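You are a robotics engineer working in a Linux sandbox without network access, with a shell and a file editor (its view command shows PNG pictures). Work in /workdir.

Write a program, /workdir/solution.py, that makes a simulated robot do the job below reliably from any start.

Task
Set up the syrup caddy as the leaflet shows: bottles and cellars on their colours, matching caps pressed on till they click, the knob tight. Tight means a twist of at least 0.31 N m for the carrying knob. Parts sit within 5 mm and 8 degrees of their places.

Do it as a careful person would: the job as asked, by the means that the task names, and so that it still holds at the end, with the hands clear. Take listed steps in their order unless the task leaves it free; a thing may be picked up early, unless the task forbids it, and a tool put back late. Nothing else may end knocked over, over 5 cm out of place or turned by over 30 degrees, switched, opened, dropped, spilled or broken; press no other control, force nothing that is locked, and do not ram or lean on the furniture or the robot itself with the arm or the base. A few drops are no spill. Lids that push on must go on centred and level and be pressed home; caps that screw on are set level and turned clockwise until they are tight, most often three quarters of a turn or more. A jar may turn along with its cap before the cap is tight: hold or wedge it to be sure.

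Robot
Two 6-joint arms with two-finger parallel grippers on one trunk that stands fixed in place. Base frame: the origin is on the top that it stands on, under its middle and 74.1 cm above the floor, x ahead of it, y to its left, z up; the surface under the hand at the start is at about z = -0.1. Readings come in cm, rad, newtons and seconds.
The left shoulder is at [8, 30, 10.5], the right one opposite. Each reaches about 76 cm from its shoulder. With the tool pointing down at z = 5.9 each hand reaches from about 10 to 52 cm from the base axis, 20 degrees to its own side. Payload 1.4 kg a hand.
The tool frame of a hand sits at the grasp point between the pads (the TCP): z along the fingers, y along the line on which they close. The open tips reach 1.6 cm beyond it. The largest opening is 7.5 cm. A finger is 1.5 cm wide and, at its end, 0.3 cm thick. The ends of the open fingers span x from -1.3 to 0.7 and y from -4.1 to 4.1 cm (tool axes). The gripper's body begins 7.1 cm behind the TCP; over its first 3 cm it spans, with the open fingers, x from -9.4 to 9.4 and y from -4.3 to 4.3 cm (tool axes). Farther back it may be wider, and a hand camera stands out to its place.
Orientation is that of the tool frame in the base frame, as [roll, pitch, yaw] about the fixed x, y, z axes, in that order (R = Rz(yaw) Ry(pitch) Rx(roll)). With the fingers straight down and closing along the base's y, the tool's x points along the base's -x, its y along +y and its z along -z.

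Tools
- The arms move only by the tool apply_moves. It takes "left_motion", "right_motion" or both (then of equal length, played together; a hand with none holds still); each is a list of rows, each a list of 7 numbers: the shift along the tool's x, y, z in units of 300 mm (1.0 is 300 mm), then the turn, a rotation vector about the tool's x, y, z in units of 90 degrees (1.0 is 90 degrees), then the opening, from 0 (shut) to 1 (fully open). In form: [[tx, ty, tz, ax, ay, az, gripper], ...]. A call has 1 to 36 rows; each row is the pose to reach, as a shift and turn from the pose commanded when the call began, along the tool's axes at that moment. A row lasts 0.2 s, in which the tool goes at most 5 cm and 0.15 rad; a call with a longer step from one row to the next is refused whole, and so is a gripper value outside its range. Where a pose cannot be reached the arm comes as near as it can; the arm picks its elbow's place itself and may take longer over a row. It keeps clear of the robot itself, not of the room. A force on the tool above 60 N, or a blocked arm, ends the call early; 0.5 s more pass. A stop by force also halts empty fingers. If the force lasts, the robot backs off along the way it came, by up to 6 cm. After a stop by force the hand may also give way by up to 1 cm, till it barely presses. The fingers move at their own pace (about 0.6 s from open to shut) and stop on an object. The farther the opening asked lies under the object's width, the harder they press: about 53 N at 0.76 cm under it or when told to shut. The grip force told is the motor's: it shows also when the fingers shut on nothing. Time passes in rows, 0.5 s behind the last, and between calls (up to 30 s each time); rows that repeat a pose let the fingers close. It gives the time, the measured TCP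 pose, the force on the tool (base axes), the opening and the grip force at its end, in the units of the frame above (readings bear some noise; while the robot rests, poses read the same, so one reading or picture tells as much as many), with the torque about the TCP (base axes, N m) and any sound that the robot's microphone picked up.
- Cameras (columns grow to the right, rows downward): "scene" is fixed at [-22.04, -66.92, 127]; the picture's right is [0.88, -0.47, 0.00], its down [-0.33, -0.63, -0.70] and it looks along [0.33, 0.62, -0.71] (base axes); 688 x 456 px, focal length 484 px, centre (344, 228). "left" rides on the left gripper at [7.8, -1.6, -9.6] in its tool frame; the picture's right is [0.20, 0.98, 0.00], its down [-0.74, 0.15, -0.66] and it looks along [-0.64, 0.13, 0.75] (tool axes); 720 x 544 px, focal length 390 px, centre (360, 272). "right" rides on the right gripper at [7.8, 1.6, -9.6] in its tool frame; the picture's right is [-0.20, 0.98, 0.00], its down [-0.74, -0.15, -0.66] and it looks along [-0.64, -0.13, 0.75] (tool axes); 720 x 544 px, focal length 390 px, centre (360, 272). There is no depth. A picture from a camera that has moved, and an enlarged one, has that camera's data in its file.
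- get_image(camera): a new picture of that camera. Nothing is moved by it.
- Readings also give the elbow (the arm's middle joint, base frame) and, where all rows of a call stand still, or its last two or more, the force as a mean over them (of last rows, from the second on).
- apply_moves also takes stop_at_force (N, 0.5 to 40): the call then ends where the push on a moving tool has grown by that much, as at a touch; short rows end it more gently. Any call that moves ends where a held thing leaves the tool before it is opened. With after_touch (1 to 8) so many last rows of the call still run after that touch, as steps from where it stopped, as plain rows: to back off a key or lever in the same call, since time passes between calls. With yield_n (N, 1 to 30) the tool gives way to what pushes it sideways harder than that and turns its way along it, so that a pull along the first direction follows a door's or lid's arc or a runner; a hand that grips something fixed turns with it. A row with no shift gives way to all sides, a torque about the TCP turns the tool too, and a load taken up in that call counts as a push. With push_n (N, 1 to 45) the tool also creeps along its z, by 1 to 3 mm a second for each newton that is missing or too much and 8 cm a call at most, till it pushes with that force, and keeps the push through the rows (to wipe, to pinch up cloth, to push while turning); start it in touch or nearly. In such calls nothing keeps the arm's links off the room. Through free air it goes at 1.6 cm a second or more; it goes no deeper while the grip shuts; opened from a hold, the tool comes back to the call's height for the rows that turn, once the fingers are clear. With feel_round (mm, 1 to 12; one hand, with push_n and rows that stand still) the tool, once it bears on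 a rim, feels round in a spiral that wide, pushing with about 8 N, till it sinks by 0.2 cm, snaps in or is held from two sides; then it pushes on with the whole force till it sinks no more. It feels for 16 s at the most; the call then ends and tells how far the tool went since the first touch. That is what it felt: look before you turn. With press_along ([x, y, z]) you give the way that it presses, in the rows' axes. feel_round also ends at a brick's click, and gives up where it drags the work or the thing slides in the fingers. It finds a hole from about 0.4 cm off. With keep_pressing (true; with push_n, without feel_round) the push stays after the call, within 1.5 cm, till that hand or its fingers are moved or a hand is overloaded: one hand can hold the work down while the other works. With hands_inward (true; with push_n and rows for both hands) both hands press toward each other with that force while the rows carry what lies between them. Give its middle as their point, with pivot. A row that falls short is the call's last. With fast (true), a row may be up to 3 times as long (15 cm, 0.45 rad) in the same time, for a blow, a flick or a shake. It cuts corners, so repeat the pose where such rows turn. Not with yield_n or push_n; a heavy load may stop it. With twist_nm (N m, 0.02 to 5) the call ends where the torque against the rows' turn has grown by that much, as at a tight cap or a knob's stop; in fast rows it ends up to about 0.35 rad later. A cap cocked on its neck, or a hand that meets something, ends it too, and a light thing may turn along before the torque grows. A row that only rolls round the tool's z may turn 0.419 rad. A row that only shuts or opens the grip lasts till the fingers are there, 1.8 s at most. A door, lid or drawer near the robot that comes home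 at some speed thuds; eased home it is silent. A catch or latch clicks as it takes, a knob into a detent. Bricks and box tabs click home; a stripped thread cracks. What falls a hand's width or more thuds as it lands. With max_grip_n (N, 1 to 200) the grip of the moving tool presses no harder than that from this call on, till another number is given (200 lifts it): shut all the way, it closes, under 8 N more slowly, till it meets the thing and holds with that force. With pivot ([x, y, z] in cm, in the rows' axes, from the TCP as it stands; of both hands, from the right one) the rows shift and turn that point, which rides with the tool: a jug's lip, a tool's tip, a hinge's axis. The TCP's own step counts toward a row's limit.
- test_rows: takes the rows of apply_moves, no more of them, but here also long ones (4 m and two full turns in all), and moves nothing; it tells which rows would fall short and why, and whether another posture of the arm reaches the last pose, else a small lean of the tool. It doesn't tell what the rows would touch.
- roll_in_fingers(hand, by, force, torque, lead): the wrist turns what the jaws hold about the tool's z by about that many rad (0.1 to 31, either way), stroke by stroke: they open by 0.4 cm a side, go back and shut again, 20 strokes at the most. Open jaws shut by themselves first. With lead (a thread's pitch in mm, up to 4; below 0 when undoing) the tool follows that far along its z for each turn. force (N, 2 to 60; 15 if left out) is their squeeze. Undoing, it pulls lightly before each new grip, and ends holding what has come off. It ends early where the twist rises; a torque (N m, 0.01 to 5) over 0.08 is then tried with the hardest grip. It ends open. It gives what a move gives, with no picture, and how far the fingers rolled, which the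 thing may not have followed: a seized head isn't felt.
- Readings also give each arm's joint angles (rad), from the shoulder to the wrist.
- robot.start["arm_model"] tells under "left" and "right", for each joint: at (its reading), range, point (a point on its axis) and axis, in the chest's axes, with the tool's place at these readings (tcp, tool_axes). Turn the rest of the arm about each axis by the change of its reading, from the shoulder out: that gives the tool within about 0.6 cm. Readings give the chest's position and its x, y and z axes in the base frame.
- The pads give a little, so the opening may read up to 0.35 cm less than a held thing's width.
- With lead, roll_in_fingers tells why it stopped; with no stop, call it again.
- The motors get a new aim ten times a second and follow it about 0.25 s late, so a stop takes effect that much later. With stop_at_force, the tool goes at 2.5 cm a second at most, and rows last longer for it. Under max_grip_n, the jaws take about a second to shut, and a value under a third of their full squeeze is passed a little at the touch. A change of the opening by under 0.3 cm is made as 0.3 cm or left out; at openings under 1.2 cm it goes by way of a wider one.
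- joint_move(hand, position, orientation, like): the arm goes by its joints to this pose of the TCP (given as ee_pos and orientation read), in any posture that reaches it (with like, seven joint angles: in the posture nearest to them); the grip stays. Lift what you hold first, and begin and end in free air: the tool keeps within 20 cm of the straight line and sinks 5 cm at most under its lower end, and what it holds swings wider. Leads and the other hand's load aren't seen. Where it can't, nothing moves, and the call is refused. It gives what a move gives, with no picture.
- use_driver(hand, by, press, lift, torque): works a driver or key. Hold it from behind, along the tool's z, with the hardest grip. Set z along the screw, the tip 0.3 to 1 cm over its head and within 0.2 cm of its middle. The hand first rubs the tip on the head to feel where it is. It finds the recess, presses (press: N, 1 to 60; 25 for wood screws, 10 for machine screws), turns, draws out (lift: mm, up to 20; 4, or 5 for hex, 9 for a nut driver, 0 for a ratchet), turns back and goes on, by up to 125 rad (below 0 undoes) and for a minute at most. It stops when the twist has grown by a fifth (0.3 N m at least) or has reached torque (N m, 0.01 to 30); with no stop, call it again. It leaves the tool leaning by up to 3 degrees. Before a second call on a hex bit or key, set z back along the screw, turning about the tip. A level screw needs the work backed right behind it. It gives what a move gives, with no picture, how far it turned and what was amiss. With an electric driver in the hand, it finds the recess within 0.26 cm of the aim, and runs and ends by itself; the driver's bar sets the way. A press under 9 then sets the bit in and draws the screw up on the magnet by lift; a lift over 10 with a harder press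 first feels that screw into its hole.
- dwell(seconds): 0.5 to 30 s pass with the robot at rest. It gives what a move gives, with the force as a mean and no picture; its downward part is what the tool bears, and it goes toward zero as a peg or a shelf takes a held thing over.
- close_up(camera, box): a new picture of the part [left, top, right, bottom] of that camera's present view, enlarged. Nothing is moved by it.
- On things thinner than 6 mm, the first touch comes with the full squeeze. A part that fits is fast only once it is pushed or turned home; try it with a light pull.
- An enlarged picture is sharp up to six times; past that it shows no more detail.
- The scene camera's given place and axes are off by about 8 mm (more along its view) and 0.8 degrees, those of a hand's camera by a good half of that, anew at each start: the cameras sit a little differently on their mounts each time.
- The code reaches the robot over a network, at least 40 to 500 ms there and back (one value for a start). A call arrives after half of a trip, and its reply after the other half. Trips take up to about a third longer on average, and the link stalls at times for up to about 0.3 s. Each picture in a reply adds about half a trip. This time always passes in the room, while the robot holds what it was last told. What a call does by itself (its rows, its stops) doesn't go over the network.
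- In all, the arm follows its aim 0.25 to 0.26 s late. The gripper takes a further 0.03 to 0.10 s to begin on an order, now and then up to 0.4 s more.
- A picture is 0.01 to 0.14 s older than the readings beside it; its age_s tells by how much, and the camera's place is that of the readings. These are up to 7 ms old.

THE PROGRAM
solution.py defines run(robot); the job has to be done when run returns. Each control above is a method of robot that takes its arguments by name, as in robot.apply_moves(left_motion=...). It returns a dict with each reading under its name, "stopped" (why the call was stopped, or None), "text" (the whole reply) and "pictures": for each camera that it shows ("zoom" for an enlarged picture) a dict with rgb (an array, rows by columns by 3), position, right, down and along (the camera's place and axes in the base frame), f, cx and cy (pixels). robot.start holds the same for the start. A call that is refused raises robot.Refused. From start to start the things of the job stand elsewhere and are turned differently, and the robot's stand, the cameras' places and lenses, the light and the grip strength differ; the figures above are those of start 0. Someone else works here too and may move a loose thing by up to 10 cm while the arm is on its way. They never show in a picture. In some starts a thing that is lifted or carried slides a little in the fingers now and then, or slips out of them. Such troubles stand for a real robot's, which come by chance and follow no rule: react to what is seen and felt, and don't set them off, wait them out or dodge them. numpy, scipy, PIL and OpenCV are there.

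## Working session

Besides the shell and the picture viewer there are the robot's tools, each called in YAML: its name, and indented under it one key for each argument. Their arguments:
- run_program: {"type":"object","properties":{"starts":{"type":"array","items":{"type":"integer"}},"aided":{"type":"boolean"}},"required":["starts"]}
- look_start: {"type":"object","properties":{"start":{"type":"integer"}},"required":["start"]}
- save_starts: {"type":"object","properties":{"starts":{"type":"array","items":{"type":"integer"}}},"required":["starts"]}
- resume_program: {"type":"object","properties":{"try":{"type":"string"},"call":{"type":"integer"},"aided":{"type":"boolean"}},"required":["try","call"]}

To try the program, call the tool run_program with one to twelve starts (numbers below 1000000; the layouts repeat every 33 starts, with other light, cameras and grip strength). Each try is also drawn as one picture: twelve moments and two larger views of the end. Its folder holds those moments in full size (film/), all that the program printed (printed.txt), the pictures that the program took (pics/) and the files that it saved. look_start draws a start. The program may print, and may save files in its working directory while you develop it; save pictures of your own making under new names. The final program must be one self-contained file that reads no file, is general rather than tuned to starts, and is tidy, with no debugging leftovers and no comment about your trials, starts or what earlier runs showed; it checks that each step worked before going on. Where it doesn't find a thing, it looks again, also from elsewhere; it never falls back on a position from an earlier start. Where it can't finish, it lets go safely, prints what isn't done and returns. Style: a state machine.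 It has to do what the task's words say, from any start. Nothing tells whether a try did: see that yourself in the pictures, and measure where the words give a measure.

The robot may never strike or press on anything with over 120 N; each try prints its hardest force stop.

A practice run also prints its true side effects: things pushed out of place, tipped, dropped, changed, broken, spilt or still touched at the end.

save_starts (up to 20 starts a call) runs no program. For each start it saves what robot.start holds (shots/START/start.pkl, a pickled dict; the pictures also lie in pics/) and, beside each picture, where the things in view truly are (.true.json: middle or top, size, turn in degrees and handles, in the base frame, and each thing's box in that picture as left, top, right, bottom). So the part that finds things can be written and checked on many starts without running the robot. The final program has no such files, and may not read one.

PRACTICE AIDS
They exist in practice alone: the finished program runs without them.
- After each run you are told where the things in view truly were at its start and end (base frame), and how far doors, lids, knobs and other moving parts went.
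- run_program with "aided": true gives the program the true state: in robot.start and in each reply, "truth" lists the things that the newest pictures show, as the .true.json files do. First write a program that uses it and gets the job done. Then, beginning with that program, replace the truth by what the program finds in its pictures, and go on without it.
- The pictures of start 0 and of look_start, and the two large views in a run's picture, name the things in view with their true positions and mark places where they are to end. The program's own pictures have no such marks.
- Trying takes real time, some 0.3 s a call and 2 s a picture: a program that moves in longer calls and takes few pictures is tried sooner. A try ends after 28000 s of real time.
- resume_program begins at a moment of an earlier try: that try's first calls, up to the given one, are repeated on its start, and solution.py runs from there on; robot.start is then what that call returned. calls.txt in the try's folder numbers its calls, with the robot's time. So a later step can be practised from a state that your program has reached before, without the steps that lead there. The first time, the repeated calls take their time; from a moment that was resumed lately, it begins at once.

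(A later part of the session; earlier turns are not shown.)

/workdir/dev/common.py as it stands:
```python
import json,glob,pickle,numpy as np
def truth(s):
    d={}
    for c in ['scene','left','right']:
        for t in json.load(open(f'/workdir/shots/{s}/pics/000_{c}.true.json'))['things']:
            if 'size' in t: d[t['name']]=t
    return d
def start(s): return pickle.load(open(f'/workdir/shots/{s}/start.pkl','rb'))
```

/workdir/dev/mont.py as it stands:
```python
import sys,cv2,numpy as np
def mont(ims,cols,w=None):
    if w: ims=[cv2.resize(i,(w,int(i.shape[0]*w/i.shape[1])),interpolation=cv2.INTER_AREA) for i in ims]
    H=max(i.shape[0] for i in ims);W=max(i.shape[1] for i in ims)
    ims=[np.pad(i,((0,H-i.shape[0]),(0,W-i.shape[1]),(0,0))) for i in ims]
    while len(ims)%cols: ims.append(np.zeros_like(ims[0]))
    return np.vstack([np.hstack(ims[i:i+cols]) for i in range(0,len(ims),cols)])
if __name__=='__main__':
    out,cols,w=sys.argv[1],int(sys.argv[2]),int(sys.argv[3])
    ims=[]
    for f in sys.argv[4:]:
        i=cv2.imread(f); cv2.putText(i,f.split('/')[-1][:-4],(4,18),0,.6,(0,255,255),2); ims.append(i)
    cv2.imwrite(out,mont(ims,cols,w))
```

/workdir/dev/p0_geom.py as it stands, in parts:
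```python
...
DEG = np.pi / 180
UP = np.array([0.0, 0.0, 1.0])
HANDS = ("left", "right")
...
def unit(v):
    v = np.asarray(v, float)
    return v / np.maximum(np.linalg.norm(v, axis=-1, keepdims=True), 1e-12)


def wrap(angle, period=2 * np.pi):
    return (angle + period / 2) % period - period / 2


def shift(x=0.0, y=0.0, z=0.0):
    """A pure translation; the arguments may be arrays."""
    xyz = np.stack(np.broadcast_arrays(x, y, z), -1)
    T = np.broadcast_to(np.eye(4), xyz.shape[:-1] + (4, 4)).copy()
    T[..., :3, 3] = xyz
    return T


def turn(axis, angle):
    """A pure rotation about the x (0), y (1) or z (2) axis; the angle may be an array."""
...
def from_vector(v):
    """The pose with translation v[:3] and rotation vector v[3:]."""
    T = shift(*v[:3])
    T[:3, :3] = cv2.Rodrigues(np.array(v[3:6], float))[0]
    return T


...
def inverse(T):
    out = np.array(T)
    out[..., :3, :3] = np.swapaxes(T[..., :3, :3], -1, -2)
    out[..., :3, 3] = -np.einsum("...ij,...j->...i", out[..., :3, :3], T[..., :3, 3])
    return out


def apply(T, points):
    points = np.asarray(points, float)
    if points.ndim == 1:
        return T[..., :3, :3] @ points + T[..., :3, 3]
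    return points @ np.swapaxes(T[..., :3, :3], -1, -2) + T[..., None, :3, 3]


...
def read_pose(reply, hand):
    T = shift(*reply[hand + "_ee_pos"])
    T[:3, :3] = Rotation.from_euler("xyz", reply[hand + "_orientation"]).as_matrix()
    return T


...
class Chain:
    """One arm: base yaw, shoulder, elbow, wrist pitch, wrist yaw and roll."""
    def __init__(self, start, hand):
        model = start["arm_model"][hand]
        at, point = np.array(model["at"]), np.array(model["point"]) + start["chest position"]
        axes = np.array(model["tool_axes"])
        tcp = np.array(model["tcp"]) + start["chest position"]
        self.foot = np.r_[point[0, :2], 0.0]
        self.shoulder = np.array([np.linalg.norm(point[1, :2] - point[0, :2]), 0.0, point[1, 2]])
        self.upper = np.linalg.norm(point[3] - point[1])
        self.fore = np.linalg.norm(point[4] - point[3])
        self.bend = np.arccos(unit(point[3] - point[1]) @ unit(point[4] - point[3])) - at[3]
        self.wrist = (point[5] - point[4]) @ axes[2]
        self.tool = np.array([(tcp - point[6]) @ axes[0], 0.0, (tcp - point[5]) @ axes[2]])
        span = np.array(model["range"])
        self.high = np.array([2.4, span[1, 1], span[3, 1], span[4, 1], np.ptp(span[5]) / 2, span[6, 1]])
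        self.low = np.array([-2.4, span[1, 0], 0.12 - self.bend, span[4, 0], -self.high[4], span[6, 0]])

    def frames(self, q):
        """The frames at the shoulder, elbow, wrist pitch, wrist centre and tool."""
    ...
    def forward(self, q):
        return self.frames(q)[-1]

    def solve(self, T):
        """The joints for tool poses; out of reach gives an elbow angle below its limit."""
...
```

View /workdir/pics/m.png

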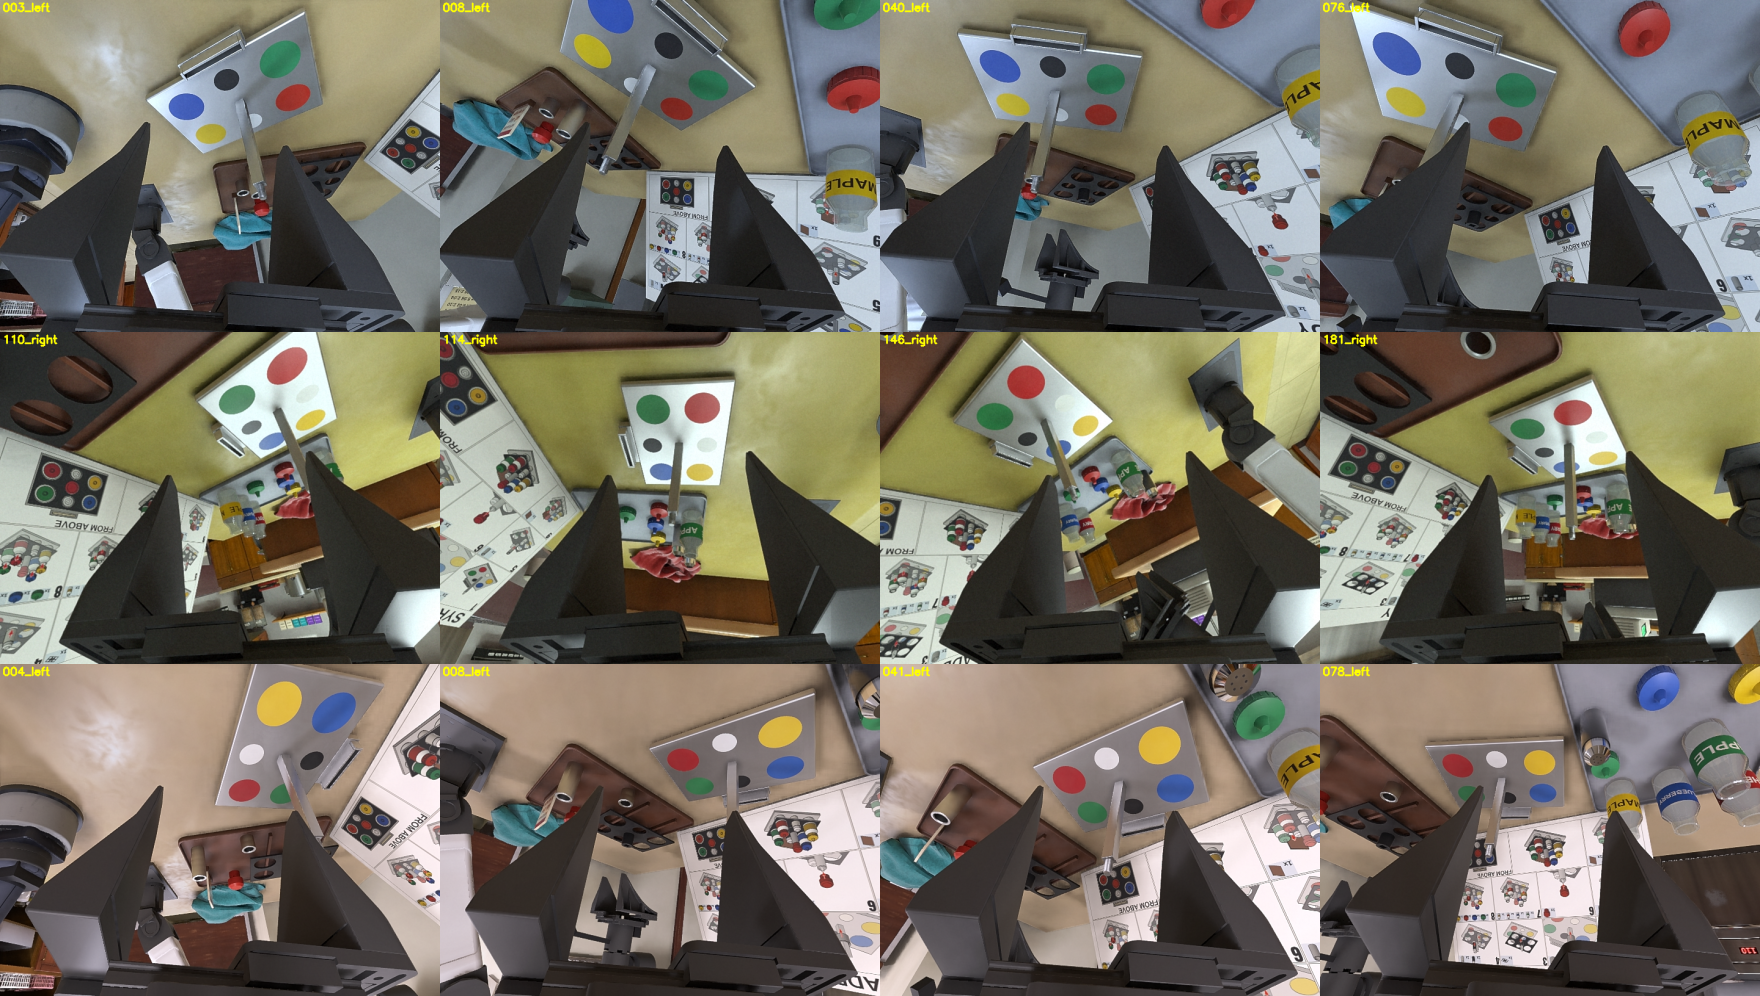

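```bash
cd /workdir/dev; cat > fit0.py <<'E'
from p0_geom import *
import pickle
class View:
    def __init__(s,p):
        rgb=p['rgb']
        if rgb.ndim<3: rgb=cv2.imdecode(rgb,1)
        s.rgb=rgb; s.img=cv2.GaussianBlur(rgb.astype('f4'),(0,0),.7); s.f=p['f']; s.c=np.array([p['cx'],p['cy']])-.5
        s.T=shift(*p['position']); U,_,V=np.linalg.svd(np.array([p['right'],p['down'],p['along']]).T); s.T[:3,:3]=U@V
    def px(s,P): return P[...,:2]/P[...,2:]*s.f+s.c
    def at(s,uv): return cv2.remap(s.img,uv[...,0].astype('f4'),uv[...,1].astype('f4'),cv2.INTER_LINEAR,borderMode=cv2.BORDER_REPLICATE)
def circle(c,r,n=40):
    a=np.arange(n)*2*np.pi/n; N=np.stack([np.cos(a),np.sin(a),0*a],1); return np.array(c)+r*N,np.cross(UP,N),N
TINT=dict(red=(1,-.7,-.3),green=(-1,.8,.2),blue=(-.7,-.3,1),yellow=(.55,.45,-1),black=(-.3,-.3,-.3),white=(.3,.3,.3))
def edges(v,M,P,Tn,N,W,L):
    C=apply(M,P); uv=v.px(C); t=unit(v.px(apply(M,P+.01*Tn))-uv); n=np.stack([-t[:,1],t[:,0]],1)
    n*=np.sign(((v.px(apply(M,P+.01*N))-uv)*n).sum(1))[:,None]
    s=np.arange(-L-1,L+1.1,.5); pr=sum(v.at(uv[:,None]+s[:,None]*n[:,None]+k*t[:,None]) for k in(-1,0,1))/3
    G=pr[:,:-2]-pr[:,2:]; sc=np.where(np.abs(W).sum(1)[:,None]>0,(G*W[:,None]).sum(2),np.linalg.norm(G,axis=2)); s=s[1:-1]
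    k=(sc*np.exp(-.5*(s/L)**2))[:,1:-1].argmax(1)+1; i=np.arange(len(k)); a,b,c=sc[i,k-1],sc[i,k],sc[i,k+1]
    d=s[k]+.5*np.clip(.5*(a-c)/np.minimum(a-2*b+c,-1e-6),-1,1); h,w=v.rgb.shape[:2]
    ok=(b>5)&(b>=a)&(b>=c)&(uv>2).all(1)&(uv<[w-3,h-3]).all(1)
    return uv+d[:,None]*n,n,ok
def blobs(v):
    hsv=cv2.cvtColor(v.img/255,cv2.COLOR_RGB2HSV); H,S,V=np.moveaxis(hsv,2,0); out=[]
    for name,m in dict(red=(np.abs(wrap(H-355,360))<15)&(S>.5),yellow=(np.abs(H-46)<9)&(S>.55),green=(np.abs(H-140)<30)&(S>.35),blue=(np.abs(H-220)<18)&(S>.45)).items():
        m=cv2.morphologyEx((m&(V>.2)).astype('u1'),cv2.MORPH_OPEN,np.ones((3,3)))
        n,lab,st,cen=cv2.connectedComponentsWithStats(m)
        out+=[(name,cen[i],st[i,4]) for i in range(1,n) if 200<st[i,4]<15000]
    return out
DISC=dict(blue=(-6.3,3.3,2.1),green=(6.3,3.3,2.1),yellow=(-6.3,-3.3,2.1),red=(6.3,-3.3,2.1),black=(0,3.8,1.3),white=(0,-3.8,1.3))
def model(D):
    cs=[circle((x,y,0),r) for x,y,r in D.values()]
    return [np.vstack([c[k] for c in cs]) for k in range(3)]+[np.repeat([TINT[k] for k in D],40,0)]
def refine(v,M,mod,Ls=(12,8,5,3,2)):
    P=mod[0]
    for L in Ls:
        e,n,ok=edges(v,M,*mod,L)
        for it in range(4):
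            res=lambda X:((v.px(apply(X,P))-e)*n).sum(1)
            r=res(M); J=np.stack([(res(M@from_vector(d*1e-4))-r)/1e-4 for d in np.eye(6)],1)
            w=ok/(1+(r/(L*.2))**2); M=M@from_vector(-np.linalg.solve(J.T@(w[:,None]*J)+1e-3*np.eye(6),J.T@(w*r)))
    r=res(M); good=ok&(np.abs(r)<1)
    return M,e,n,good,r
def find(v,z):
    B=[]
    for name,c,a in blobs(v):
        d=v.T[:3,:3]@np.r_[(c-v.c)/v.f,1]
        if d[2]<-.15: B.append((name,c,(v.T[:3,3]+d*(z-v.T[2,3])/d[2])[:2]))
    best=(0,None)
    for k in(4,3):
      for S in itertools.combinations(B,k):
        if len({s[0] for s in S})<k: continue
        m=np.array([complex(*DISC[s[0]][:2]) for s in S]); w=np.array([complex(*s[2]) for s in S])
        a=np.vdot(m-m.mean(),w-w.mean())/np.vdot(m-m.mean(),m-m.mean()); err=np.abs(a*(m-m.mean())+w.mean()-w).max()
        if not(.7<abs(a)<1.4 and err<1.8): continue
        o=w.mean()-a*m.mean(); M=inverse(v.T)@shift(o.real,o.imag,z)@turn(2,np.angle(a))
        rv,tv=cv2.Rodrigues(M[:3,:3])[0],M[:3,3].reshape(3,1).copy()
        rv,tv=cv2.solvePnPRefineLM(np.c_[m.real,m.imag,0*m.real],np.array([s[1] for s in S]),np.array([[v.f,0,v.c[0]],[0,v.f,v.c[1]],[0,0,1]]),None,rv,tv)
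        out=refine(v,from_vector(np.r_[tv.ravel(),rv.ravel()]),model(DISC))
        if out[3].sum()>best[0]: best=(out[3].sum(),out)
      if best[0]>150: break
    return best[1]
if __name__=='__main__':
    from scipy.optimize import least_squares
    obs=[]
    for s,z in((0,.9),(12,.9),(17,.3)):
        d=pickle.load(open(f'../runs/006_start{s}/cal.pkl','rb'))
        for e in d['log']:
            if 'pic' in e:
                v=View(e['pic']); o=find(v,z)
                if o is not None and o[3].sum()>60: obs.append([s,e,v,o[0]])
        print(s,len(obs))
    names=list(DISC)
    for rep in range(5):
        mod=model(DISC); A=np.zeros((18,18)); b=np.zeros(18); rs=[]
        for ob in obs:
            v=ob[2]; M,e,n,g,r=refine(v,ob[3],mod,(6,4,3)); ob[3]=M; g=np.abs(r)<(2 if rep<2 else .7); rs.append((np.median(np.abs(r)),g.sum()))
            if g.sum()<120: continue
            res=lambda X,P:((v.px(apply(X,P))-e)*n).sum(1)
            J=np.stack([(res(M@from_vector(d*1e-4),mod[0])-r)/1e-4 for d in np.eye(6)],1)[g]
            K=np.zeros((240,18))
            for j,dP in enumerate((np.array([1,0,0]),np.array([0,1,0]),mod[2])):
                dd=(res(M,mod[0]+1e-4*dP)-r)/1e-4
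                for i in range(6): K[40*i:40*i+40,3*i+j]=dd[40*i:40*i+40]
            K=K[g]; K-=J@np.linalg.lstsq(J,K,rcond=None)[0]; A+=K.T@K; b+=K.T@r[g]
        x=np.array(list(DISC.values()))-np.linalg.solve(A+10*np.eye(18),b).reshape(6,3); DISC=dict(zip(names,x)); print(np.median(rs,0),x.round(3).tolist())
    pickle.dump([(o[0],o[1],o[3]) for o in obs],open('obs.pkl','wb'))
E
time python3 fit0.py
```

```text
0 39
12 97
17 161
[  1.33648929 151.        ] [[-6.273, 3.194, 2.19], [6.204, 3.351, 2.187], [-6.197, -3.382, 2.193], [6.262, -3.21, 2.204], [-0.048, 3.952, 1.351], [0.053, -3.905, 1.331]]
[  0.75837968 201.        ] [[-6.258, 3.093, 2.249], [6.16, 3.294, 2.246], [-6.157, -3.357, 2.25], [6.253, -3.15, 2.254], [-0.071, 4.09, 1.454], [0.073, -3.969, 1.363]]
[1.71465463e-01 2.03000000e+02] [[-6.256, 3.074, 2.254], [6.156, 3.282, 2.247], [-6.159, -3.335, 2.253], [6.255, -3.133, 2.254], [-0.066, 4.107, 1.473], [0.071, -3.994, 1.374]]
[1.05528696e-01 2.06000000e+02] [[-6.249, 3.081, 2.253], [6.154, 3.281, 2.245], [-6.158, -3.321, 2.251], [6.248, -3.129, 2.252], [-0.063, 4.111, 1.473], [0.068, -4.024, 1.395]]
[1.04541019e-01 2.06000000e+02] [[-6.246, 3.084, 2.251], [6.15, 3.285, 2.244], [-6.154, -3.315, 2.25], [6.245, -3.121, 2.251], [-0.063, 4.114, 1.472], [0.068, -4.047, 1.42]]
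real	0m21.019s
user	0m19.045s
sys	0m1.785s
```

```bash
cd /workdir/dev; sed -i 's/^DISC=.*/DISC=dict(blue=(-6.2,3.2,2.25),green=(6.2,3.2,2.25),yellow=(-6.2,-3.2,2.25),red=(6.2,-3.2,2.25),black=(0,4.1,1.47),white=(0,-4.1,1.47))/' fit0.py; cat > t2.py <<'E'
from fit0 import *
from mont import mont
obs=pickle.load(open('obs.pkl','rb')); out=[]; acc={}
X,Y=np.meshgrid(np.arange(-11,11,.025),np.arange(10,-8,-.025))
for s,e,M in obs:
    v=View(e['pic']); M,_,_,g,r=refine(v,M,model(DISC),(8,5,3,2))
    if g.sum()<130: continue
    out.append((s,e,M,g.sum()))
    im=v.at(v.px(apply(M,np.stack([X,Y,0*X],-1)))); acc.setdefault(s,[]).append(im.astype('u1'))
pickle.dump(out,open('obs2.pkl','wb')); print(len(out))
ims=[np.median(acc[s][::2],0).astype('u1')[:,:,::-1].copy() for s in (0,17)]
for im in ims:
    for x in range(-10,11): cv2.line(im,((x+11)*40,0),((x+11)*40,720),(0,255,255) if x%5 else (0,0,255))
    for y in range(-7,10): cv2.line(im,(0,(10-y)*40),(880,(10-y)*40),(0,255,255) if y%5 else (0,0,255))
cv2.imwrite('../pics/m.png',mont(ims,2))
E
python3 t2.py
```

```text
161
```

View /workdir/pics/m.png

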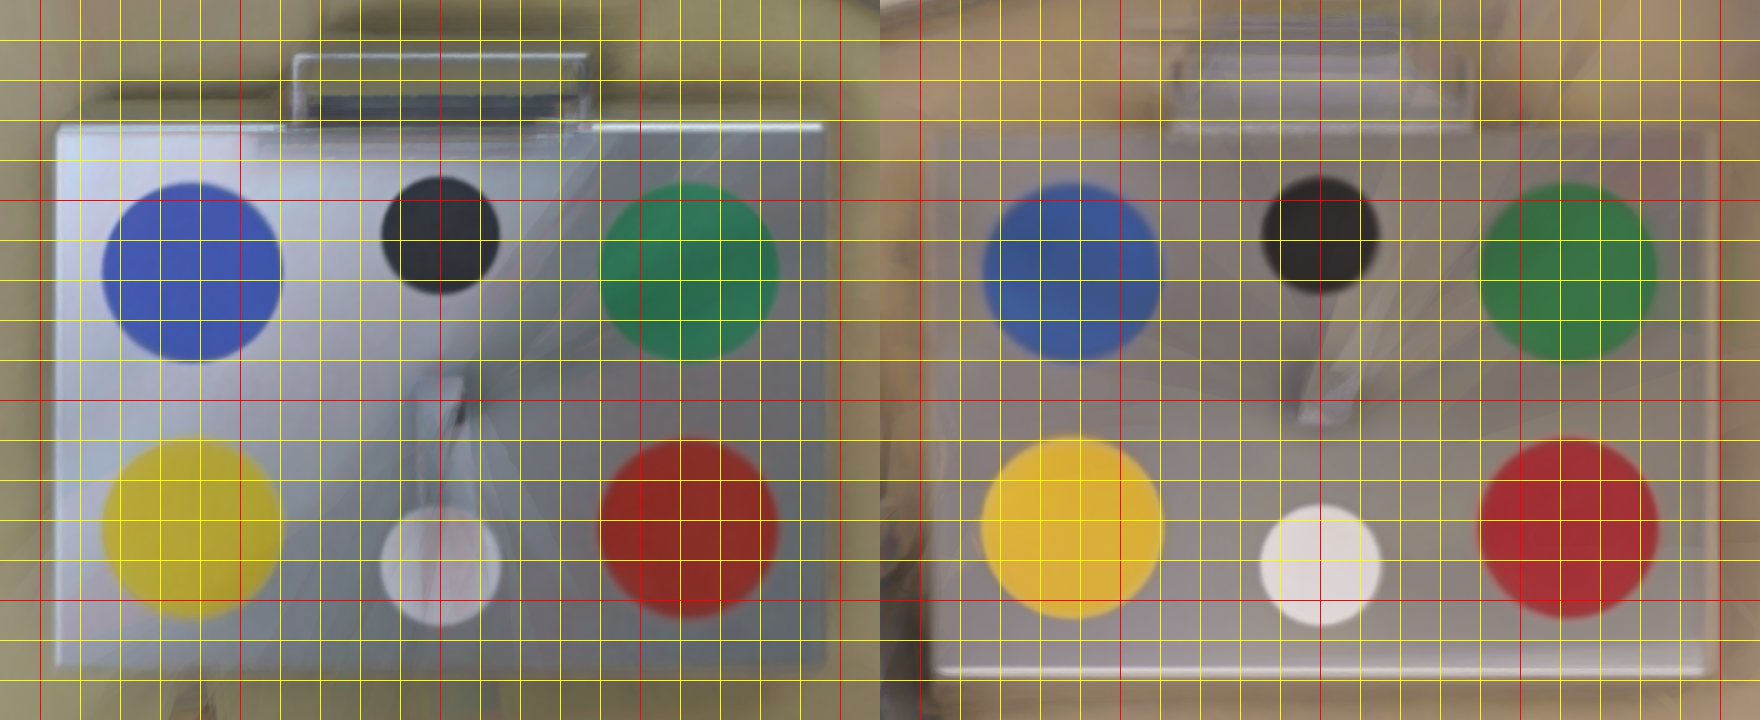

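```bash
cd /workdir/dev; cat > err0.py <<'E'
from fit0 import *
from common import *
from scipy.optimize import least_squares
np.set_printoptions(precision=2,suppress=True,linewidth=170)
obs=pickle.load(open('obs2.pkl','rb'))
for s in (0,12,17):
    d=pickle.load(open(f'../runs/006_start{s}/cal.pkl','rb')); st=d['start']
    b=[t for t in st['truth'] if 'base' in t['name']][0]
    if s==17: b=dict(b,centre=[34.5,4.3,6.6],yaw=-107)
    Cd=shift(*b['centre'][:2],b['foot_top_z'][0]+1.0)@turn(2,b['yaw']*DEG)@shift(y=-.9)
    for h in HANDS:
        C=Chain(st,h); print(s,h)
        for o in [o for o in obs if o[0]==s and o[1]['h']==h][:(40 if s==17 and h=='left' else 7)]:
            e=o[1]; T=read_pose(e['r2'],h); v=View(e['pic']); mount=inverse(T)@v.T; M=o[2].copy(); M[:3,3]*=.985
            Tt=Cd@inverse(M)@inverse(mount); q=C.solve(T)
            print(q,'dq deg',(C.solve(Tt)-q)/DEG,'dp',Tt[:3,3]-T[:3,3],'cmd-read deg',(C.solve(e['cmd'])-q)/DEG)
E
python3 err0.py
```

```text
0 leftTraceback (most recent call last):
  File "/workdir/dev/err0.py", line 14, in <module>
    e=o[1]; T=read_pose(e['r2'],h); v=View(e['pic']); mount=inverse(T)@v.T; M=o[2].copy(); M[:3,3]*=.985
              ~~~~~~~~~^^^^^^^^^^^
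  File "/workdir/dev/p0_geom.py", line 78, in read_pose
    T = shift(*reply[hand + "_ee_pos"])
               ~~~~~^^^^^^^^^^^^^^^^^^
KeyError: 'left_ee_pos'
```

```bash
cd /workdir/dev; python3 -c "
import pickle
o=pickle.load(open('obs2.pkl','rb'))[0][1]; print(o['r2']); print({k:v for k,v in o['pic'].items() if k!='rgb'})"; sed -i "s/e\['r2'\]/e['r']/" err0.py; python3 err0.py
```

```text
{'stopped': None, 'text': 'taken', 'taken': ''}
{'position': array([22.  , 21.76, 23.81]), 'right': array([ 0.9914, -0.0751,  0.1072]), 'down': array([-0.1308, -0.5398,  0.8315]), 'along': array([-0.0045, -0.8384, -0.5451]), 'f': 389.6, 'cx': 360.0, 'cy': 272.0, 'age_s': 0.04}
0 left
[-0.94 -0.24  1.87  1.24  0.1   0.91] dq deg [-0.78 -1.19  0.96 -0.68 -1.4  -4.27] dp [-0.34  0.25  0.02] cmd-read deg [-0.03 -0.4   0.85 -0.08  0.21  0.5 ]
[-0.54 -0.27  1.91  1.29  0.41  1.19] dq deg [ 0.02 -1.45  0.94 -0.59 -1.04 -3.43] dp [-0.28  0.42  0.04] cmd-read deg [0.22 0.07 0.06 0.28 0.38 0.07]
[-0.81  0.05  1.58  1.37  0.15  0.15] dq deg [-1.02 -1.22  1.25 -1.01 -1.74 -4.35] dp [-0.37 -0.05 -0.02] cmd-read deg [ 0.21  0.47 -0.65  0.55  0.43 -0.33]
[-0.81  0.06  1.58  1.38  0.15  0.14] dq deg [-0.76 -1.27  1.3  -1.04 -1.71 -4.43] dp [-0.29  0.02 -0.02] cmd-read deg [ 0.2   0.11 -0.4   0.41  0.26  0.17]
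[-0.82  0.06  1.58  1.38  0.15  0.14] dq deg [-1.12 -1.23  1.3  -1.05 -1.75 -4.51] dp [-0.41 -0.09 -0.03] cmd-read deg [ 0.36  0.11 -0.42  0.39  0.13  0.1 ]
[-0.81  0.06  1.57  1.39  0.15  0.15] dq deg [-1.04 -1.32  1.42 -1.15 -1.74 -4.48] dp [-0.39 -0.06 -0.05] cmd-read deg [ 0.17 -0.14 -0.02 -0.2  -0.05 -0.05]
[-0.82  0.06  1.57  1.38  0.15  0.14] dq deg [-0.89 -1.21  1.27 -1.05 -1.69 -4.44] dp [-0.33 -0.04 -0.03] cmd-read deg [ 0.33  0.12 -0.07  0.23  0.18  0.18]
0 right
[ 1.02 -0.01  1.67  1.25  0.23 -0.23] dq deg [ 4.85 -4.67  3.22 -1.99  0.82  6.07] dp [-2.47  0.79  0.58] cmd-read deg [-0.1   0.17 -0.11  0.45 -0.01 -0.47]
[ 1.16 -0.05  1.85  1.03  0.24  0.1 ] dq deg [ 5.71 -3.88  2.8  -2.06  1.5   6.65] dp [-2.76  0.98  0.53] cmd-read deg [ 0.19 -0.7   0.34 -0.1   0.34  0.14]
[ 1.04 -0.34  2.03  0.92 -0.13 -0.27] dq deg [ 5.67 -5.72  2.93 -2.07  2.72  5.67] dp [-2.4   0.26  0.98] cmd-read deg [-0.48 -0.41  0.37 -0.4  -0.62 -0.58]
[ 0.76 -0.08  1.57  1.32 -0.18 -0.54] dq deg [ 3.53 -5.88  3.46 -2.63  1.31  4.44] dp [-1.96  0.31  1.1 ] cmd-read deg [-0.1   0.37 -0.44 -0.07 -0.04 -0.13]
[ 0.79 -0.31  1.8   1.23 -0.15 -0.81] dq deg [ 2.93 -5.69  2.19 -1.16  0.87  3.69] dp [-1.73 -0.1   1.12] cmd-read deg [-0.34  0.78 -1.07  0.58 -0.7  -0.71]
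[ 1.19 -0.28  1.77  1.25  0.12 -0.3 ] dq deg [ 7.09 -3.8   1.35 -0.94  2.5   7.56] dp [-2.77  0.49  0.84] cmd-read deg [0.38 0.08 0.37 0.05 0.54 0.66]
[ 0.7   0.03  1.54  1.4  -0.23 -0.62] dq deg [ 1.83 -5.66  3.51 -2.52  0.08  3.01] dp [-1.47  0.1   1.01] cmd-read deg [ 0.04 -0.28 -0.26  0.01 -0.03  0.14]
12 left
[-0.68 -0.19  1.83  1.26  0.16  1.16] dq deg [ 1.99 -1.56 -0.11  1.    1.37  5.01] dp [0.2  0.65 0.67] cmd-read deg [-0.31 -0.27  0.47  0.17  0.33  0.43]
[-0.33 -0.11  1.78  1.36  0.45  1.42] dq deg [ 2.83 -0.8  -0.22  1.2   1.5   6.25] dp [0.39 0.81 0.52] cmd-read deg [-0.08 -0.46  0.25  0.15  0.33 -0.2 ]
[-1.05  0.24  1.2   1.45 -0.18 -1.39] dq deg [-2.56  0.31 -1.71  2.2  -0.3   0.63] dp [-1.61 -0.29  0.45] cmd-read deg [-0.09  0.42 -0.44  0.19 -0.6  -0.2 ]
[-0.37 -0.67  2.12  1.19  0.39  0.61] dq deg [ 3.8  -2.8   0.27  2.92  2.61  7.08] dp [-0.69  1.05  0.34] cmd-read deg [ 1.11 -0.14  0.55 -0.11  0.92  1.35]
[-0.88  0.03  1.43  1.4   0.07 -0.21] dq deg [-0.58 -2.46  1.09  0.8   0.31  2.71] dp [-0.86  0.79  0.58] cmd-read deg [-1.18  0.3   0.07 -0.06 -0.68 -1.1 ]
[-0.9   0.04  1.43  1.41  0.06 -0.22] dq deg [-0.69 -2.38  1.04  0.77  0.32  2.71] dp [-0.88  0.74  0.58] cmd-read deg [-0.31 -0.05  0.58 -0.39 -0.07 -0.42]
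[-0.9   0.04  1.43  1.41  0.06 -0.22] dq deg [-0.91 -2.36  1.06  0.73  0.27  2.69] dp [-0.94  0.68  0.56] cmd-read deg [ 0.02 -0.09  0.38 -0.31 -0.16 -0.42]
12 right
[ 0.48 -0.01  1.69  1.12 -0.43 -0.68] dq deg [-4.16  2.29 -1.85  3.57 -1.42  0.2 ] dp [ 0.54 -1.79 -0.37] cmd-read deg [-0.07  0.21 -0.02  0.37 -0.29 -0.89]
[ 1.2  -0.09  1.67  1.34  0.06 -0.65] dq deg [-3.7  -0.41  0.86  2.08 -0.46  0.51] dp [ 0.79 -1.91 -0.3 ] cmd-read deg [ 0.21 -0.48 -0.07  0.57  0.3   0.12]
[ 0.85 -0.    1.5   1.33 -0.05 -0.89] dq deg [-3.49  1.13 -1.38  2.95 -1.03  0.55] dp [ 0.57 -1.63 -0.15] cmd-read deg [ 0.19  0.33 -0.47  0.23  0.01  0.21]
[ 0.65  0.19  1.58  1.05 -0.42 -0.47] dq deg [-3.13  1.6  -1.01  3.21 -0.76  0.83] dp [ 0.49 -1.71 -0.53] cmd-read deg [-0.34  0.24  0.13  0.16 -0.2   0.05]
[ 1.21  0.07  1.45  1.37  0.15 -0.31] dq deg [-3.46 -0.87  1.41  1.8  -0.58  0.46] dp [ 0.86 -2.02 -0.32] cmd-read deg [ 0.44 -0.26 -0.21  0.04  0.67  0.37]
[ 1.22  0.06  1.44  1.37  0.16 -0.31] dq deg [-3.16 -1.01  1.58  1.69 -0.56  0.51] dp [ 0.75 -1.96 -0.33] cmd-read deg [-0.29 -0.13 -0.09 -0.02  0.32  0.17]
[ 1.2   0.06  1.43  1.37  0.16 -0.31] dq deg [-3.54 -0.8   1.21  1.93 -0.59  0.5 ] dp [ 0.89 -2.03 -0.27] cmd-read deg [ 0.75 -0.16  0.44 -0.32  0.26  0.17]
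17 left
[-0.74 -0.21  1.87  1.24  0.14  1.11] dq deg [-0.67 -1.51  0.92  0.74 -0.63  0.39] dp [-0.61  0.44  0.11] cmd-read deg [-0.11 -0.31  0.43 -0.1   0.36  0.33]
[-0.37 -0.17  1.85  1.33  0.44  1.37] dq deg [ 0.05 -1.72  0.97  0.79 -0.52  1.21] dp [-0.62  0.45  0.16] cmd-read deg [ 0.28  0.32 -0.35  0.02  0.36  0.3 ]
[-0.94 -0.3   1.87  1.16  0.09  0.02] dq deg [-2.28 -0.33 -0.41  1.23 -1.15 -0.91] dp [-0.84 -0.01  0.2 ] cmd-read deg [-0.2  -0.43  0.47 -0.42 -0.46 -0.51]
[-1.06 -0.12  1.69  1.27 -0.06 -0.02] dq deg [-2.13 -0.12 -0.32  1.1  -0.89 -1.01] dp [-0.86 -0.08  0.16] cmd-read deg [-0.15  0.5  -0.83  0.55 -0.01 -0.11]
[-0.43 -0.71  2.16  1.18  0.36  0.55] dq deg [-1.81 -1.89 -0.03  1.62 -1.14 -0.28] dp [-0.93  0.22  0.19] cmd-read deg [ 0.44 -0.81  0.69 -0.44  0.59  0.49]
[-0.42 -0.72  2.17  1.17  0.36  0.56] dq deg [-1.26 -1.91 -0.05  1.68 -0.97 -0.03] dp [-0.86  0.31  0.2 ] cmd-read deg [-0.2  -0.21  0.22 -0.13  0.08 -0.06]
[-0.43 -0.72  2.17  1.17  0.37  0.57] dq deg [-1.89 -1.91 -0.03  1.57 -1.2  -0.38] dp [-0.92  0.2   0.19] cmd-read deg [ 0.06 -0.01  0.17 -0.09  0.02 -0.25]
[-0.42 -0.72  2.18  1.17  0.37  0.57] dq deg [-1.77 -1.99  0.01  1.56 -1.13 -0.29] dp [-0.92  0.21  0.2 ] cmd-read deg [-0.34 -0.19 -0.18 -0.11 -0.25 -0.35]
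[-0.43 -0.72  2.17  1.17  0.37  0.56] dq deg [-1.47 -1.9   0.03  1.52 -1.08 -0.2 ] dp [-0.85  0.26  0.17] cmd-read deg [ 0.03  0.    0.27  0.02 -0.08 -0.15]
[-0.43 -0.72  2.17  1.17  0.36  0.56] dq deg [-1.54 -2.01  0.02  1.59 -1.07 -0.2 ] dp [-0.9   0.26  0.2 ] cmd-read deg [ 0.09 -0.2   0.14  0.1   0.1   0.38]
[-0.43 -0.72  2.17  1.17  0.36  0.56] dq deg [-1.45 -1.86 -0.01  1.57 -1.09 -0.19] dp [-0.85  0.27  0.18] cmd-read deg [0.34 0.   0.12 0.08 0.55 0.26]
[-0.94  0.01  1.49  1.37  0.05 -0.27] dq deg [-1.82  0.4  -1.15  1.24 -0.86 -0.77] dp [-0.68 -0.28  0.27] cmd-read deg [-0.11  0.44 -0.41  0.4  -0.1  -0.2 ]
[ 0.17 -0.58  2.09  1.27  0.54  0.88] dq deg [ 1.02 -1.06 -0.31  2.15  0.37  2.42] dp [-0.7   0.17  0.25] cmd-read deg [ 0.53 -0.09  0.28 -0.01  0.69  0.89]
[-0.66  0.1   1.55  1.38  0.18  0.3 ] dq deg [-1.01 -0.67  0.13  0.63 -0.44 -0.01] dp [-0.55 -0.03  0.26] cmd-read deg [-0.26  0.38 -0.62  0.42 -0.35 -0.48]
[-0.8  -0.34  1.89  1.27  0.29  0.15] dq deg [-2.27 -0.82 -0.36  1.05 -1.29 -1.11] dp [-0.8   0.06  0.31] cmd-read deg [-0.31 -1.    0.91 -0.55  0.08 -0.49]
[-0.8  -0.36  1.81  1.29 -0.26  0.08] dq deg [-2.33 -0.48 -0.2   1.49 -0.9  -1.06] dp [-0.83 -0.11  0.17] cmd-read deg [-0.27 -0.18 -0.29  0.41 -0.35 -0.55]
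[-0.57  0.07  1.55  1.4   0.24  0.86] dq deg [-0.85 -1.17  0.68  0.58 -0.57  0.38] dp [-0.64  0.13  0.24] cmd-read deg [ 0.18  0.39 -0.28  0.05  0.17  0.41]
[-0.48 -0.08  1.75  1.22  0.26  0.76] dq deg [-0.83 -1.34  0.78  0.61 -0.55  0.54] dp [-0.68  0.12  0.17] cmd-read deg [ 0.3  -0.51  0.69 -0.65  0.22 -0.33]
[-0.3  -0.34  1.97  1.14  0.29  1.05] dq deg [-0.27 -1.57  0.61  1.1  -0.35  1.07] dp [-0.71  0.25  0.16] cmd-read deg [ 0.62 -0.62  0.6  -0.53  0.58  0.49]
[-1.06 -0.37  1.9   1.42 -0.24  1.66] dq deg [-0.46 -2.04  1.16  0.86 -0.28  0.51] dp [-0.51  0.72  0.07] cmd-read deg [-0.45  0.04 -0.35  0.37 -0.48  0.04]
[-0.69 -0.29  1.76  1.41 -0.04 -0.12] dq deg [-2.05 -0.35 -0.61  1.29 -0.64 -0.71] dp [-0.71 -0.17  0.34] cmd-read deg [ 0.28 -0.01 -0.12 -0.12  0.35 -0.09]
[-0.69 -0.29  1.76  1.41 -0.04 -0.13] dq deg [-1.95 -0.42 -0.53  1.25 -0.56 -0.6 ] dp [-0.71 -0.14  0.33] cmd-read deg [ 0.24  0.04 -0.06 -0.07  0.33  0.2 ]
[-0.69 -0.28  1.75  1.41 -0.03 -0.12] dq deg [-1.81 -0.34 -0.54  1.2  -0.54 -0.65] dp [-0.65 -0.14  0.31] cmd-read deg [ 0.1  -0.37  0.04 -0.07  0.1  -0.03]
[-0.68 -0.28  1.75  1.4  -0.03 -0.12] dq deg [-2.01 -0.38 -0.6   1.29 -0.64 -0.73] dp [-0.71 -0.16  0.35] cmd-read deg [-0.19 -0.2   0.08  0.32 -0.16 -0.22]
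[-0.68 -0.28  1.75  1.42 -0.03 -0.12] dq deg [-1.86 -0.31 -0.68  1.31 -0.6  -0.76] dp [-0.66 -0.14  0.36] cmd-read deg [-0.02 -0.26  0.16 -0.39 -0.11 -0.15]
[-0.69 -0.28  1.75  1.41 -0.03 -0.13] dq deg [-1.81 -0.33 -0.67  1.33 -0.62 -0.81] dp [-0.66 -0.12  0.36] cmd-read deg [ 0.06 -0.16  0.04  0.02  0.04  0.25]
[-0.68 -0.28  1.75  1.41 -0.03 -0.12] dq deg [-1.97 -0.32 -0.55  1.2  -0.64 -0.73] dp [-0.67 -0.17  0.31] cmd-read deg [-0.12 -0.23  0.13  0.01 -0.09 -0.25]
[-0.3  -0.14  1.85  1.08  0.32  1.32] dq deg [ 0.01 -1.64  1.15  0.57 -0.32  1.2 ] dp [-0.65  0.32  0.1 ] cmd-read deg [ 0.13  0.21  0.23 -0.18  0.36  0.12]
[-0.22 -0.23  1.92  1.23  0.58  0.76] dq deg [-0.27 -1.22  0.01  1.45 -0.36  1.2 ] dp [-0.64  0.19  0.33] cmd-read deg [ 0.25 -0.42  0.29 -0.13  0.18 -0.44]
[-0.67 -0.26  1.94  1.09  0.32  0.22] dq deg [-1.48 -0.97 -0.04  1.03 -0.93 -0.23] dp [-0.7   0.07  0.26] cmd-read deg [-0.56 -0.23  0.21 -0.31 -0.46 -0.4 ]
[-0.5   0.11  1.61  1.27  0.14  0.55] dq deg [-0.92 -0.91  0.54  0.51 -0.46  0.34] dp [-0.57 -0.05  0.2 ] cmd-read deg [ 0.28 -0.34  0.3  -0.2   0.37 -0.09]
[-0.63 -0.13  1.73  1.35  0.19 -0.06] dq deg [-1.36 -0.49 -0.42  0.93 -0.62 -0.36] dp [-0.55 -0.09  0.33] cmd-read deg [-0.24 -0.48  0.39  0.05 -0.31 -0.52]
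[-0.88 -0.38  2.04  1.06  0.05  0.6 ] dq deg [-1.84 -1.32  0.68  0.97 -1.1  -0.6 ] dp [-0.81  0.27  0.03] cmd-read deg [-0.34 -0.62  0.6  -0.51 -0.35  0.16]
[-0.5  -0.05  1.69  1.33  0.29  1.29] dq deg [-0.41 -1.64  1.17  0.45 -0.56  0.78] dp [-0.64  0.34  0.16] cmd-read deg [ 0.22  0.22 -0.26  0.12  0.1   0.34]
[-0.87 -0.05  1.62  1.43 -0.12 -1.35] dq deg [-1.01  0.82 -1.48  0.91 -0.3  -0.15] dp [-0.2  -0.39  0.28] cmd-read deg [-0.15 -0.09 -0.2   0.15 -0.13 -0.2 ]
17 right
[ 0.87 -0.05  1.57  1.3  -0.04 -0.86] dq deg [-0.69 -1.16 -0.65  2.55 -0.16  0.84] dp [-0.55 -1.05  0.65] cmd-read deg [ 0.4   0.21  0.1   0.34  0.11 -0.23]
[ 1.25  0.03  1.5   1.35  0.17 -0.27] dq deg [ 0.44 -1.01 -0.35  2.18  0.09  1.75] dp [-0.62 -0.83  0.54] cmd-read deg [ 0.08 -0.73  0.64 -0.22  0.19  0.2 ]
[ 0.96  0.14  1.53  1.23  0.21 -0.29] dq deg [ 0.28 -1.19  0.    1.85 -0.08  1.54] dp [-0.75 -0.58  0.53] cmd-read deg [-0.31  0.49 -0.03 -0.11  0.13 -0.28]
[ 0.86 -0.2   1.66  1.25 -0.39 -0.23] dq deg [-0.4  -1.44 -0.36  2.47  0.06  0.76] dp [-0.67 -0.99  0.53] cmd-read deg [-0.24 -0.27  0.4  -0.03 -0.38 -0.09]
[ 0.86 -0.21  1.66  1.25 -0.39 -0.23] dq deg [-0.38 -1.41 -0.4   2.46  0.07  0.79] dp [-0.66 -0.97  0.54] cmd-read deg [-0.3  -0.13  0.18 -0.04 -0.08 -0.01]
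[ 0.85 -0.21  1.66  1.25 -0.39 -0.23] dq deg [-0.77 -1.38 -0.43  2.54 -0.01  0.71] dp [-0.54 -1.05  0.55] cmd-read deg [ 0.1  -0.11  0.15 -0.   -0.18 -0.22]
[ 0.86 -0.21  1.66  1.25 -0.39 -0.23] dq deg [-0.56 -1.38 -0.45  2.53  0.13  0.81] dp [-0.59 -1.02  0.55] cmd-read deg [-0.01 -0.16  0.05 -0.13  0.05 -0.06]
```

```bash
cd /workdir/dev; cat > err1.py <<'E'
from fit0 import *
from common import *
from scipy.optimize import least_squares
np.set_printoptions(precision=2,suppress=True,linewidth=170)
obs=pickle.load(open('obs2.pkl','rb')); D=[]
mod=model(DISC)
for s in (0,12,17):
    d=pickle.load(open(f'../runs/006_start{s}/cal.pkl','rb')); st=d['start']; s0=start(s)
    b=[t for t in st['truth'] if 'base' in t['name']][0]
    if s==17: b=dict(b,centre=[34.5,4.3,6.6],yaw=-107)
    Cd=shift(*b['centre'][:2],b['foot_top_z'][0]+1.0)@turn(2,b['yaw']*DEG)@shift(y=-.9)
    for h in HANDS:
        C=Chain(st,h); mount=inverse(read_pose(s0,h))@View(s0['pictures'][h]).T
        O=[o for o in obs if o[0]==s and o[1]['h']==h]; q=[];Ms=[];Ws=[];lag=[]
        for o in O:
            v=View(o[1]['pic']); qq=C.solve(v.T@inverse(mount)); q.append(qq); Ms.append(o[2]); lag.append(C.solve(o[1]['cmd'])-qq)
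        D.append(dict(s=s,h=h,C=C,Cd=Cd,mount=mount,q=np.array(q),M=np.array(Ms),lag=np.array(lag)))
pickle.dump(D,open('D.pkl','wb'))
E
python3 err1.py; cat > err2.py <<'E'
from p0_geom import *
import pickle
from scipy.optimize import least_squares
np.set_printoptions(precision=2,suppress=True,linewidth=190)
D=pickle.load(open('D.pkl','rb'))
def torque(C,q):
    sh,el,pi,ce,to=C.frames(q)
    ms=[(1.5,(sh[:,:3,3]+el[:,:3,3])/2,1),(1.0,(el[:,:3,3]+pi[:,:3,3])/2,2),(.47,(pi[:,:3,3]+ce[:,:3,3])/2,3),(.4,ce[:,:3,3],4),(.6,apply(to,[-3.6,0,-9.]),5)]
    ax=[None,(sh[:,:3,1],sh[:,:3,3]),(el[:,:3,1],el[:,:3,3]),(pi[:,:3,1],pi[:,:3,3]),(ce[:,:3,0],ce[:,:3,3]),(ce[:,:3,2],ce[:,:3,3])]
    t=np.zeros_like(q)
    for j in range(1,6):
        for m,p,k in ms:
            if k>=j: t[:,j]+=(np.cross(p-ax[j][1],[0,0,-.0981*m])*ax[j][0]).sum(1)
    return t
blocks=dict(dq=(6,.05),mt=(3,.5),mr=(3,.02),bt=(3,1),br=(3,.01),comp=(6,.01),back=(6,.005),gain=(6,.02),scale=(1,.03),len=(3,.3),bsg=(6,.005))
if __name__=='__main__':
  for use in (['dq','mt','mr','scale'],['dq','mt','mr','scale','bt','br'],['dq','mt','mr','scale','bt','br','comp'],['dq','mt','mr','scale','bt','br','comp','back'],['dq','mt','mr','scale','bt','br','comp','back','gain','len']):
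    print(use)
    for d in D:
        C=d['C']; tq=torque(C,d['q']); sig=np.concatenate([[blocks[u][1]]*blocks[u][0] for u in use])
        def un(x):
            p={k:np.zeros(v[0]) for k,v in blocks.items()}; i=0
            for u in use: p[u]=(x*sig)[i:i+blocks[u][0]]; i+=blocks[u][0]
            return p
        def res(x):
            p=un(x); q=d['q']+p['dq']+p['comp']*tq+p['back']*np.tanh(d['lag']/.002)+p['gain']*(d['q']-d['q'].mean(0))
            import copy; C2=copy.copy(C); C2.upper+=p['len'][0]; C2.fore+=p['len'][1]; C2.wrist+=p['len'][2]
            cam=C2.forward(q)@d['mount']@from_vector(np.r_[p['mt'],p['mr']]); M=d['M'].copy(); M[:,:3,3]*=1+p['scale']
            E=inverse(d['Cd']@from_vector(np.r_[p['bt'],p['br']]))@cam@M
            return np.c_[E[:,:3,3]/.05,Rotation.from_matrix(E[:,:3,:3]).as_rotvec()/(.15*DEG)]
        o=least_squares(lambda x:np.r_[res(x).ravel(),x],np.zeros(len(sig)),loss='soft_l1',f_scale=2); p=un(o.x); r=res(o.x); rm=1.48*np.median(np.abs(r),0)
        print(' ',d['s'],d['h'][0],len(r),'mm',rm[:3]*.5,'deg',rm[3:]*.15,*([f'\n        '+' '.join(f'{u} {p[u]*(1/DEG if u in("dq","mr","br","comp","back") else 100 if u in ("gain","scale") else 1)}' for u in use)] if len(use)==8 else []))
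E
python3 err2.py
```

```text
['dq', 'mt', 'mr', 'scale']
  0 l 28 mm [0.71 0.27 1.05] deg [0.19 0.17 0.18]
  0 r 11 mm [1.06 1.3  2.43] deg [0.29 0.23 0.13]
  12 l 34 mm [0.45 0.85 1.22] deg [0.24 0.21 0.16]
  12 r 24 mm [1.31 0.77 1.42] deg [0.4  0.14 0.22]
  17 l 35 mm [0.98 0.5  0.87] deg [0.13 0.18 0.18]
  17 r 29 mm [0.64 1.27 0.96] deg [0.13 0.09 0.15]
['dq', 'mt', 'mr', 'scale', 'bt', 'br']
  0 l 28 mm [0.44 0.15 0.17] deg [0.07 0.12 0.16]
  0 r 11 mm [0.38 0.35 0.2 ] deg [0.12 0.1  0.05]
  12 l 34 mm [0.41 0.39 0.36] deg [0.07 0.06 0.12]
  12 r 24 mm [0.45 0.64 0.38] deg [0.09 0.07 0.11]
  17 l 35 mm [0.73 0.37 0.61] deg [0.09 0.08 0.17]
  17 r 29 mm [0.34 0.7  0.41] deg [0.17 0.07 0.15]
['dq', 'mt', 'mr', 'scale', 'bt', 'br', 'comp']
  0 l 28 mm [0.41 0.16 0.16] deg [0.04 0.08 0.17]
  0 r 11 mm [0.29 0.32 0.15] deg [0.08 0.11 0.06]
  12 l 34 mm [0.42 0.4  0.28] deg [0.07 0.05 0.11]
  12 r 24 mm [0.38 0.55 0.38] deg [0.09 0.06 0.12]
  17 l 35 mm [0.58 0.26 0.35] deg [0.09 0.04 0.18]
  17 r 29 mm [0.33 0.61 0.28] deg [0.05 0.05 0.12]
['dq', 'mt', 'mr', 'scale', 'bt', 'br', 'comp', 'back']
  0 l 28 mm [0.46 0.17 0.15] deg [0.04 0.09 0.16] 
        dq [ 0.09  0.08 -0.53 -0.47 -0.53 -3.01] mt [-0.01  0.01 -0.02] mr [-0.43  0.33 -0.26] scale [-2.95] bt [ 0.17 -0.11  0.36] br [ 0.07  0.87 -0.04] comp [0.   0.05 0.1  0.14 0.59 0.05] back [-0.02  0.    0.01  0.   -0.03  0.  ]
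  0 r 11 mm [0.22 0.32 0.21] deg [0.06 0.09 0.08] 
        dq [ 0.34 -0.02 -0.1  -4.66 -0.81  1.97] mt [ 0.36  0.07 -0.98] mr [0.   0.56 0.31] scale [-3.11] bt [ 1.68 -0.06  0.19] br [0.91 0.51 0.13] comp [ 0.    0.02  0.06 -0.17  0.49  0.05] back [-0.04 -0.01  0.02  0.   -0.09 -0.04]
  12 l 34 mm [0.4  0.34 0.3 ] deg [0.08 0.07 0.14] 
        dq [ 0.67  0.02 -1.43  0.09  1.61  3.77] mt [ 0.33  0.02 -1.06] mr [-0.31 -0.01  0.23] scale [-2.95] bt [-0.19  0.18  0.46] br [-0.68 -0.23 -0.08] comp [-0.    0.05  0.22  0.01  0.8   0.1 ] back [-0.08 -0.01 -0.    0.01 -0.04 -0.06]
  12 r 24 mm [0.47 0.54 0.35] deg [0.08 0.08 0.12] 
        dq [-0.37  0.23 -0.48  2.87 -1.16  3.03] mt [-0.55  0.09  0.19] mr [-0.63 -1.04  0.5 ] scale [-3.34] bt [-0.57 -1.35  0.28] br [-1.06  0.14 -0.29] comp [-0.    0.04  0.16  0.3   0.7  -0.07] back [-0.09 -0.02  0.01  0.02 -0.01 -0.03]
  17 l 35 mm [0.51 0.35 0.27] deg [0.07 0.07 0.12] 
        dq [-0.19  0.11 -1.08  0.65  0.21  0.29] mt [-0.42  0.15 -0.13] mr [ 0.23 -0.3   0.38] scale [-2.92] bt [ 0.12 -0.2   0.27] br [-0.65 -0.29  0.05] comp [ 0.    0.06  0.12  0.21  1.32 -0.04] back [-0.11  0.    0.01 -0.02 -0.06 -0.05]
  17 r 29 mm [0.23 0.6  0.22] deg [0.05 0.05 0.09] 
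        dq [-0.39 -0.26 -0.53  1.14 -0.13  0.96] mt [ 0.05  0.46 -0.5 ] mr [-0.07  0.17  0.27] scale [-2.87] bt [ 0.12 -0.11  0.28] br [-0.47 -0.28  0.  ] comp [0.   0.06 0.07 0.33 1.45 0.02] back [-0.1  -0.01  0.   -0.    0.01 -0.05]
['dq', 'mt', 'mr', 'scale', 'bt', 'br', 'comp', 'back', 'gain', 'len']
  0 l 28 mm [0.4  0.17 0.16] deg [0.04 0.06 0.1 ]
  0 r 11 mm [0.22 0.21 0.19] deg [0.04 0.09 0.1 ]
  12 l 34 mm [0.4  0.29 0.27] deg [0.08 0.06 0.1 ]
  12 r 24 mm [0.44 0.6  0.33] deg [0.08 0.05 0.11]
  17 l 35 mm [0.55 0.31 0.26] deg [0.05 0.05 0.09]
  17 r 29 mm [0.24 0.59 0.26] deg [0.05 0.04 0.08]
```

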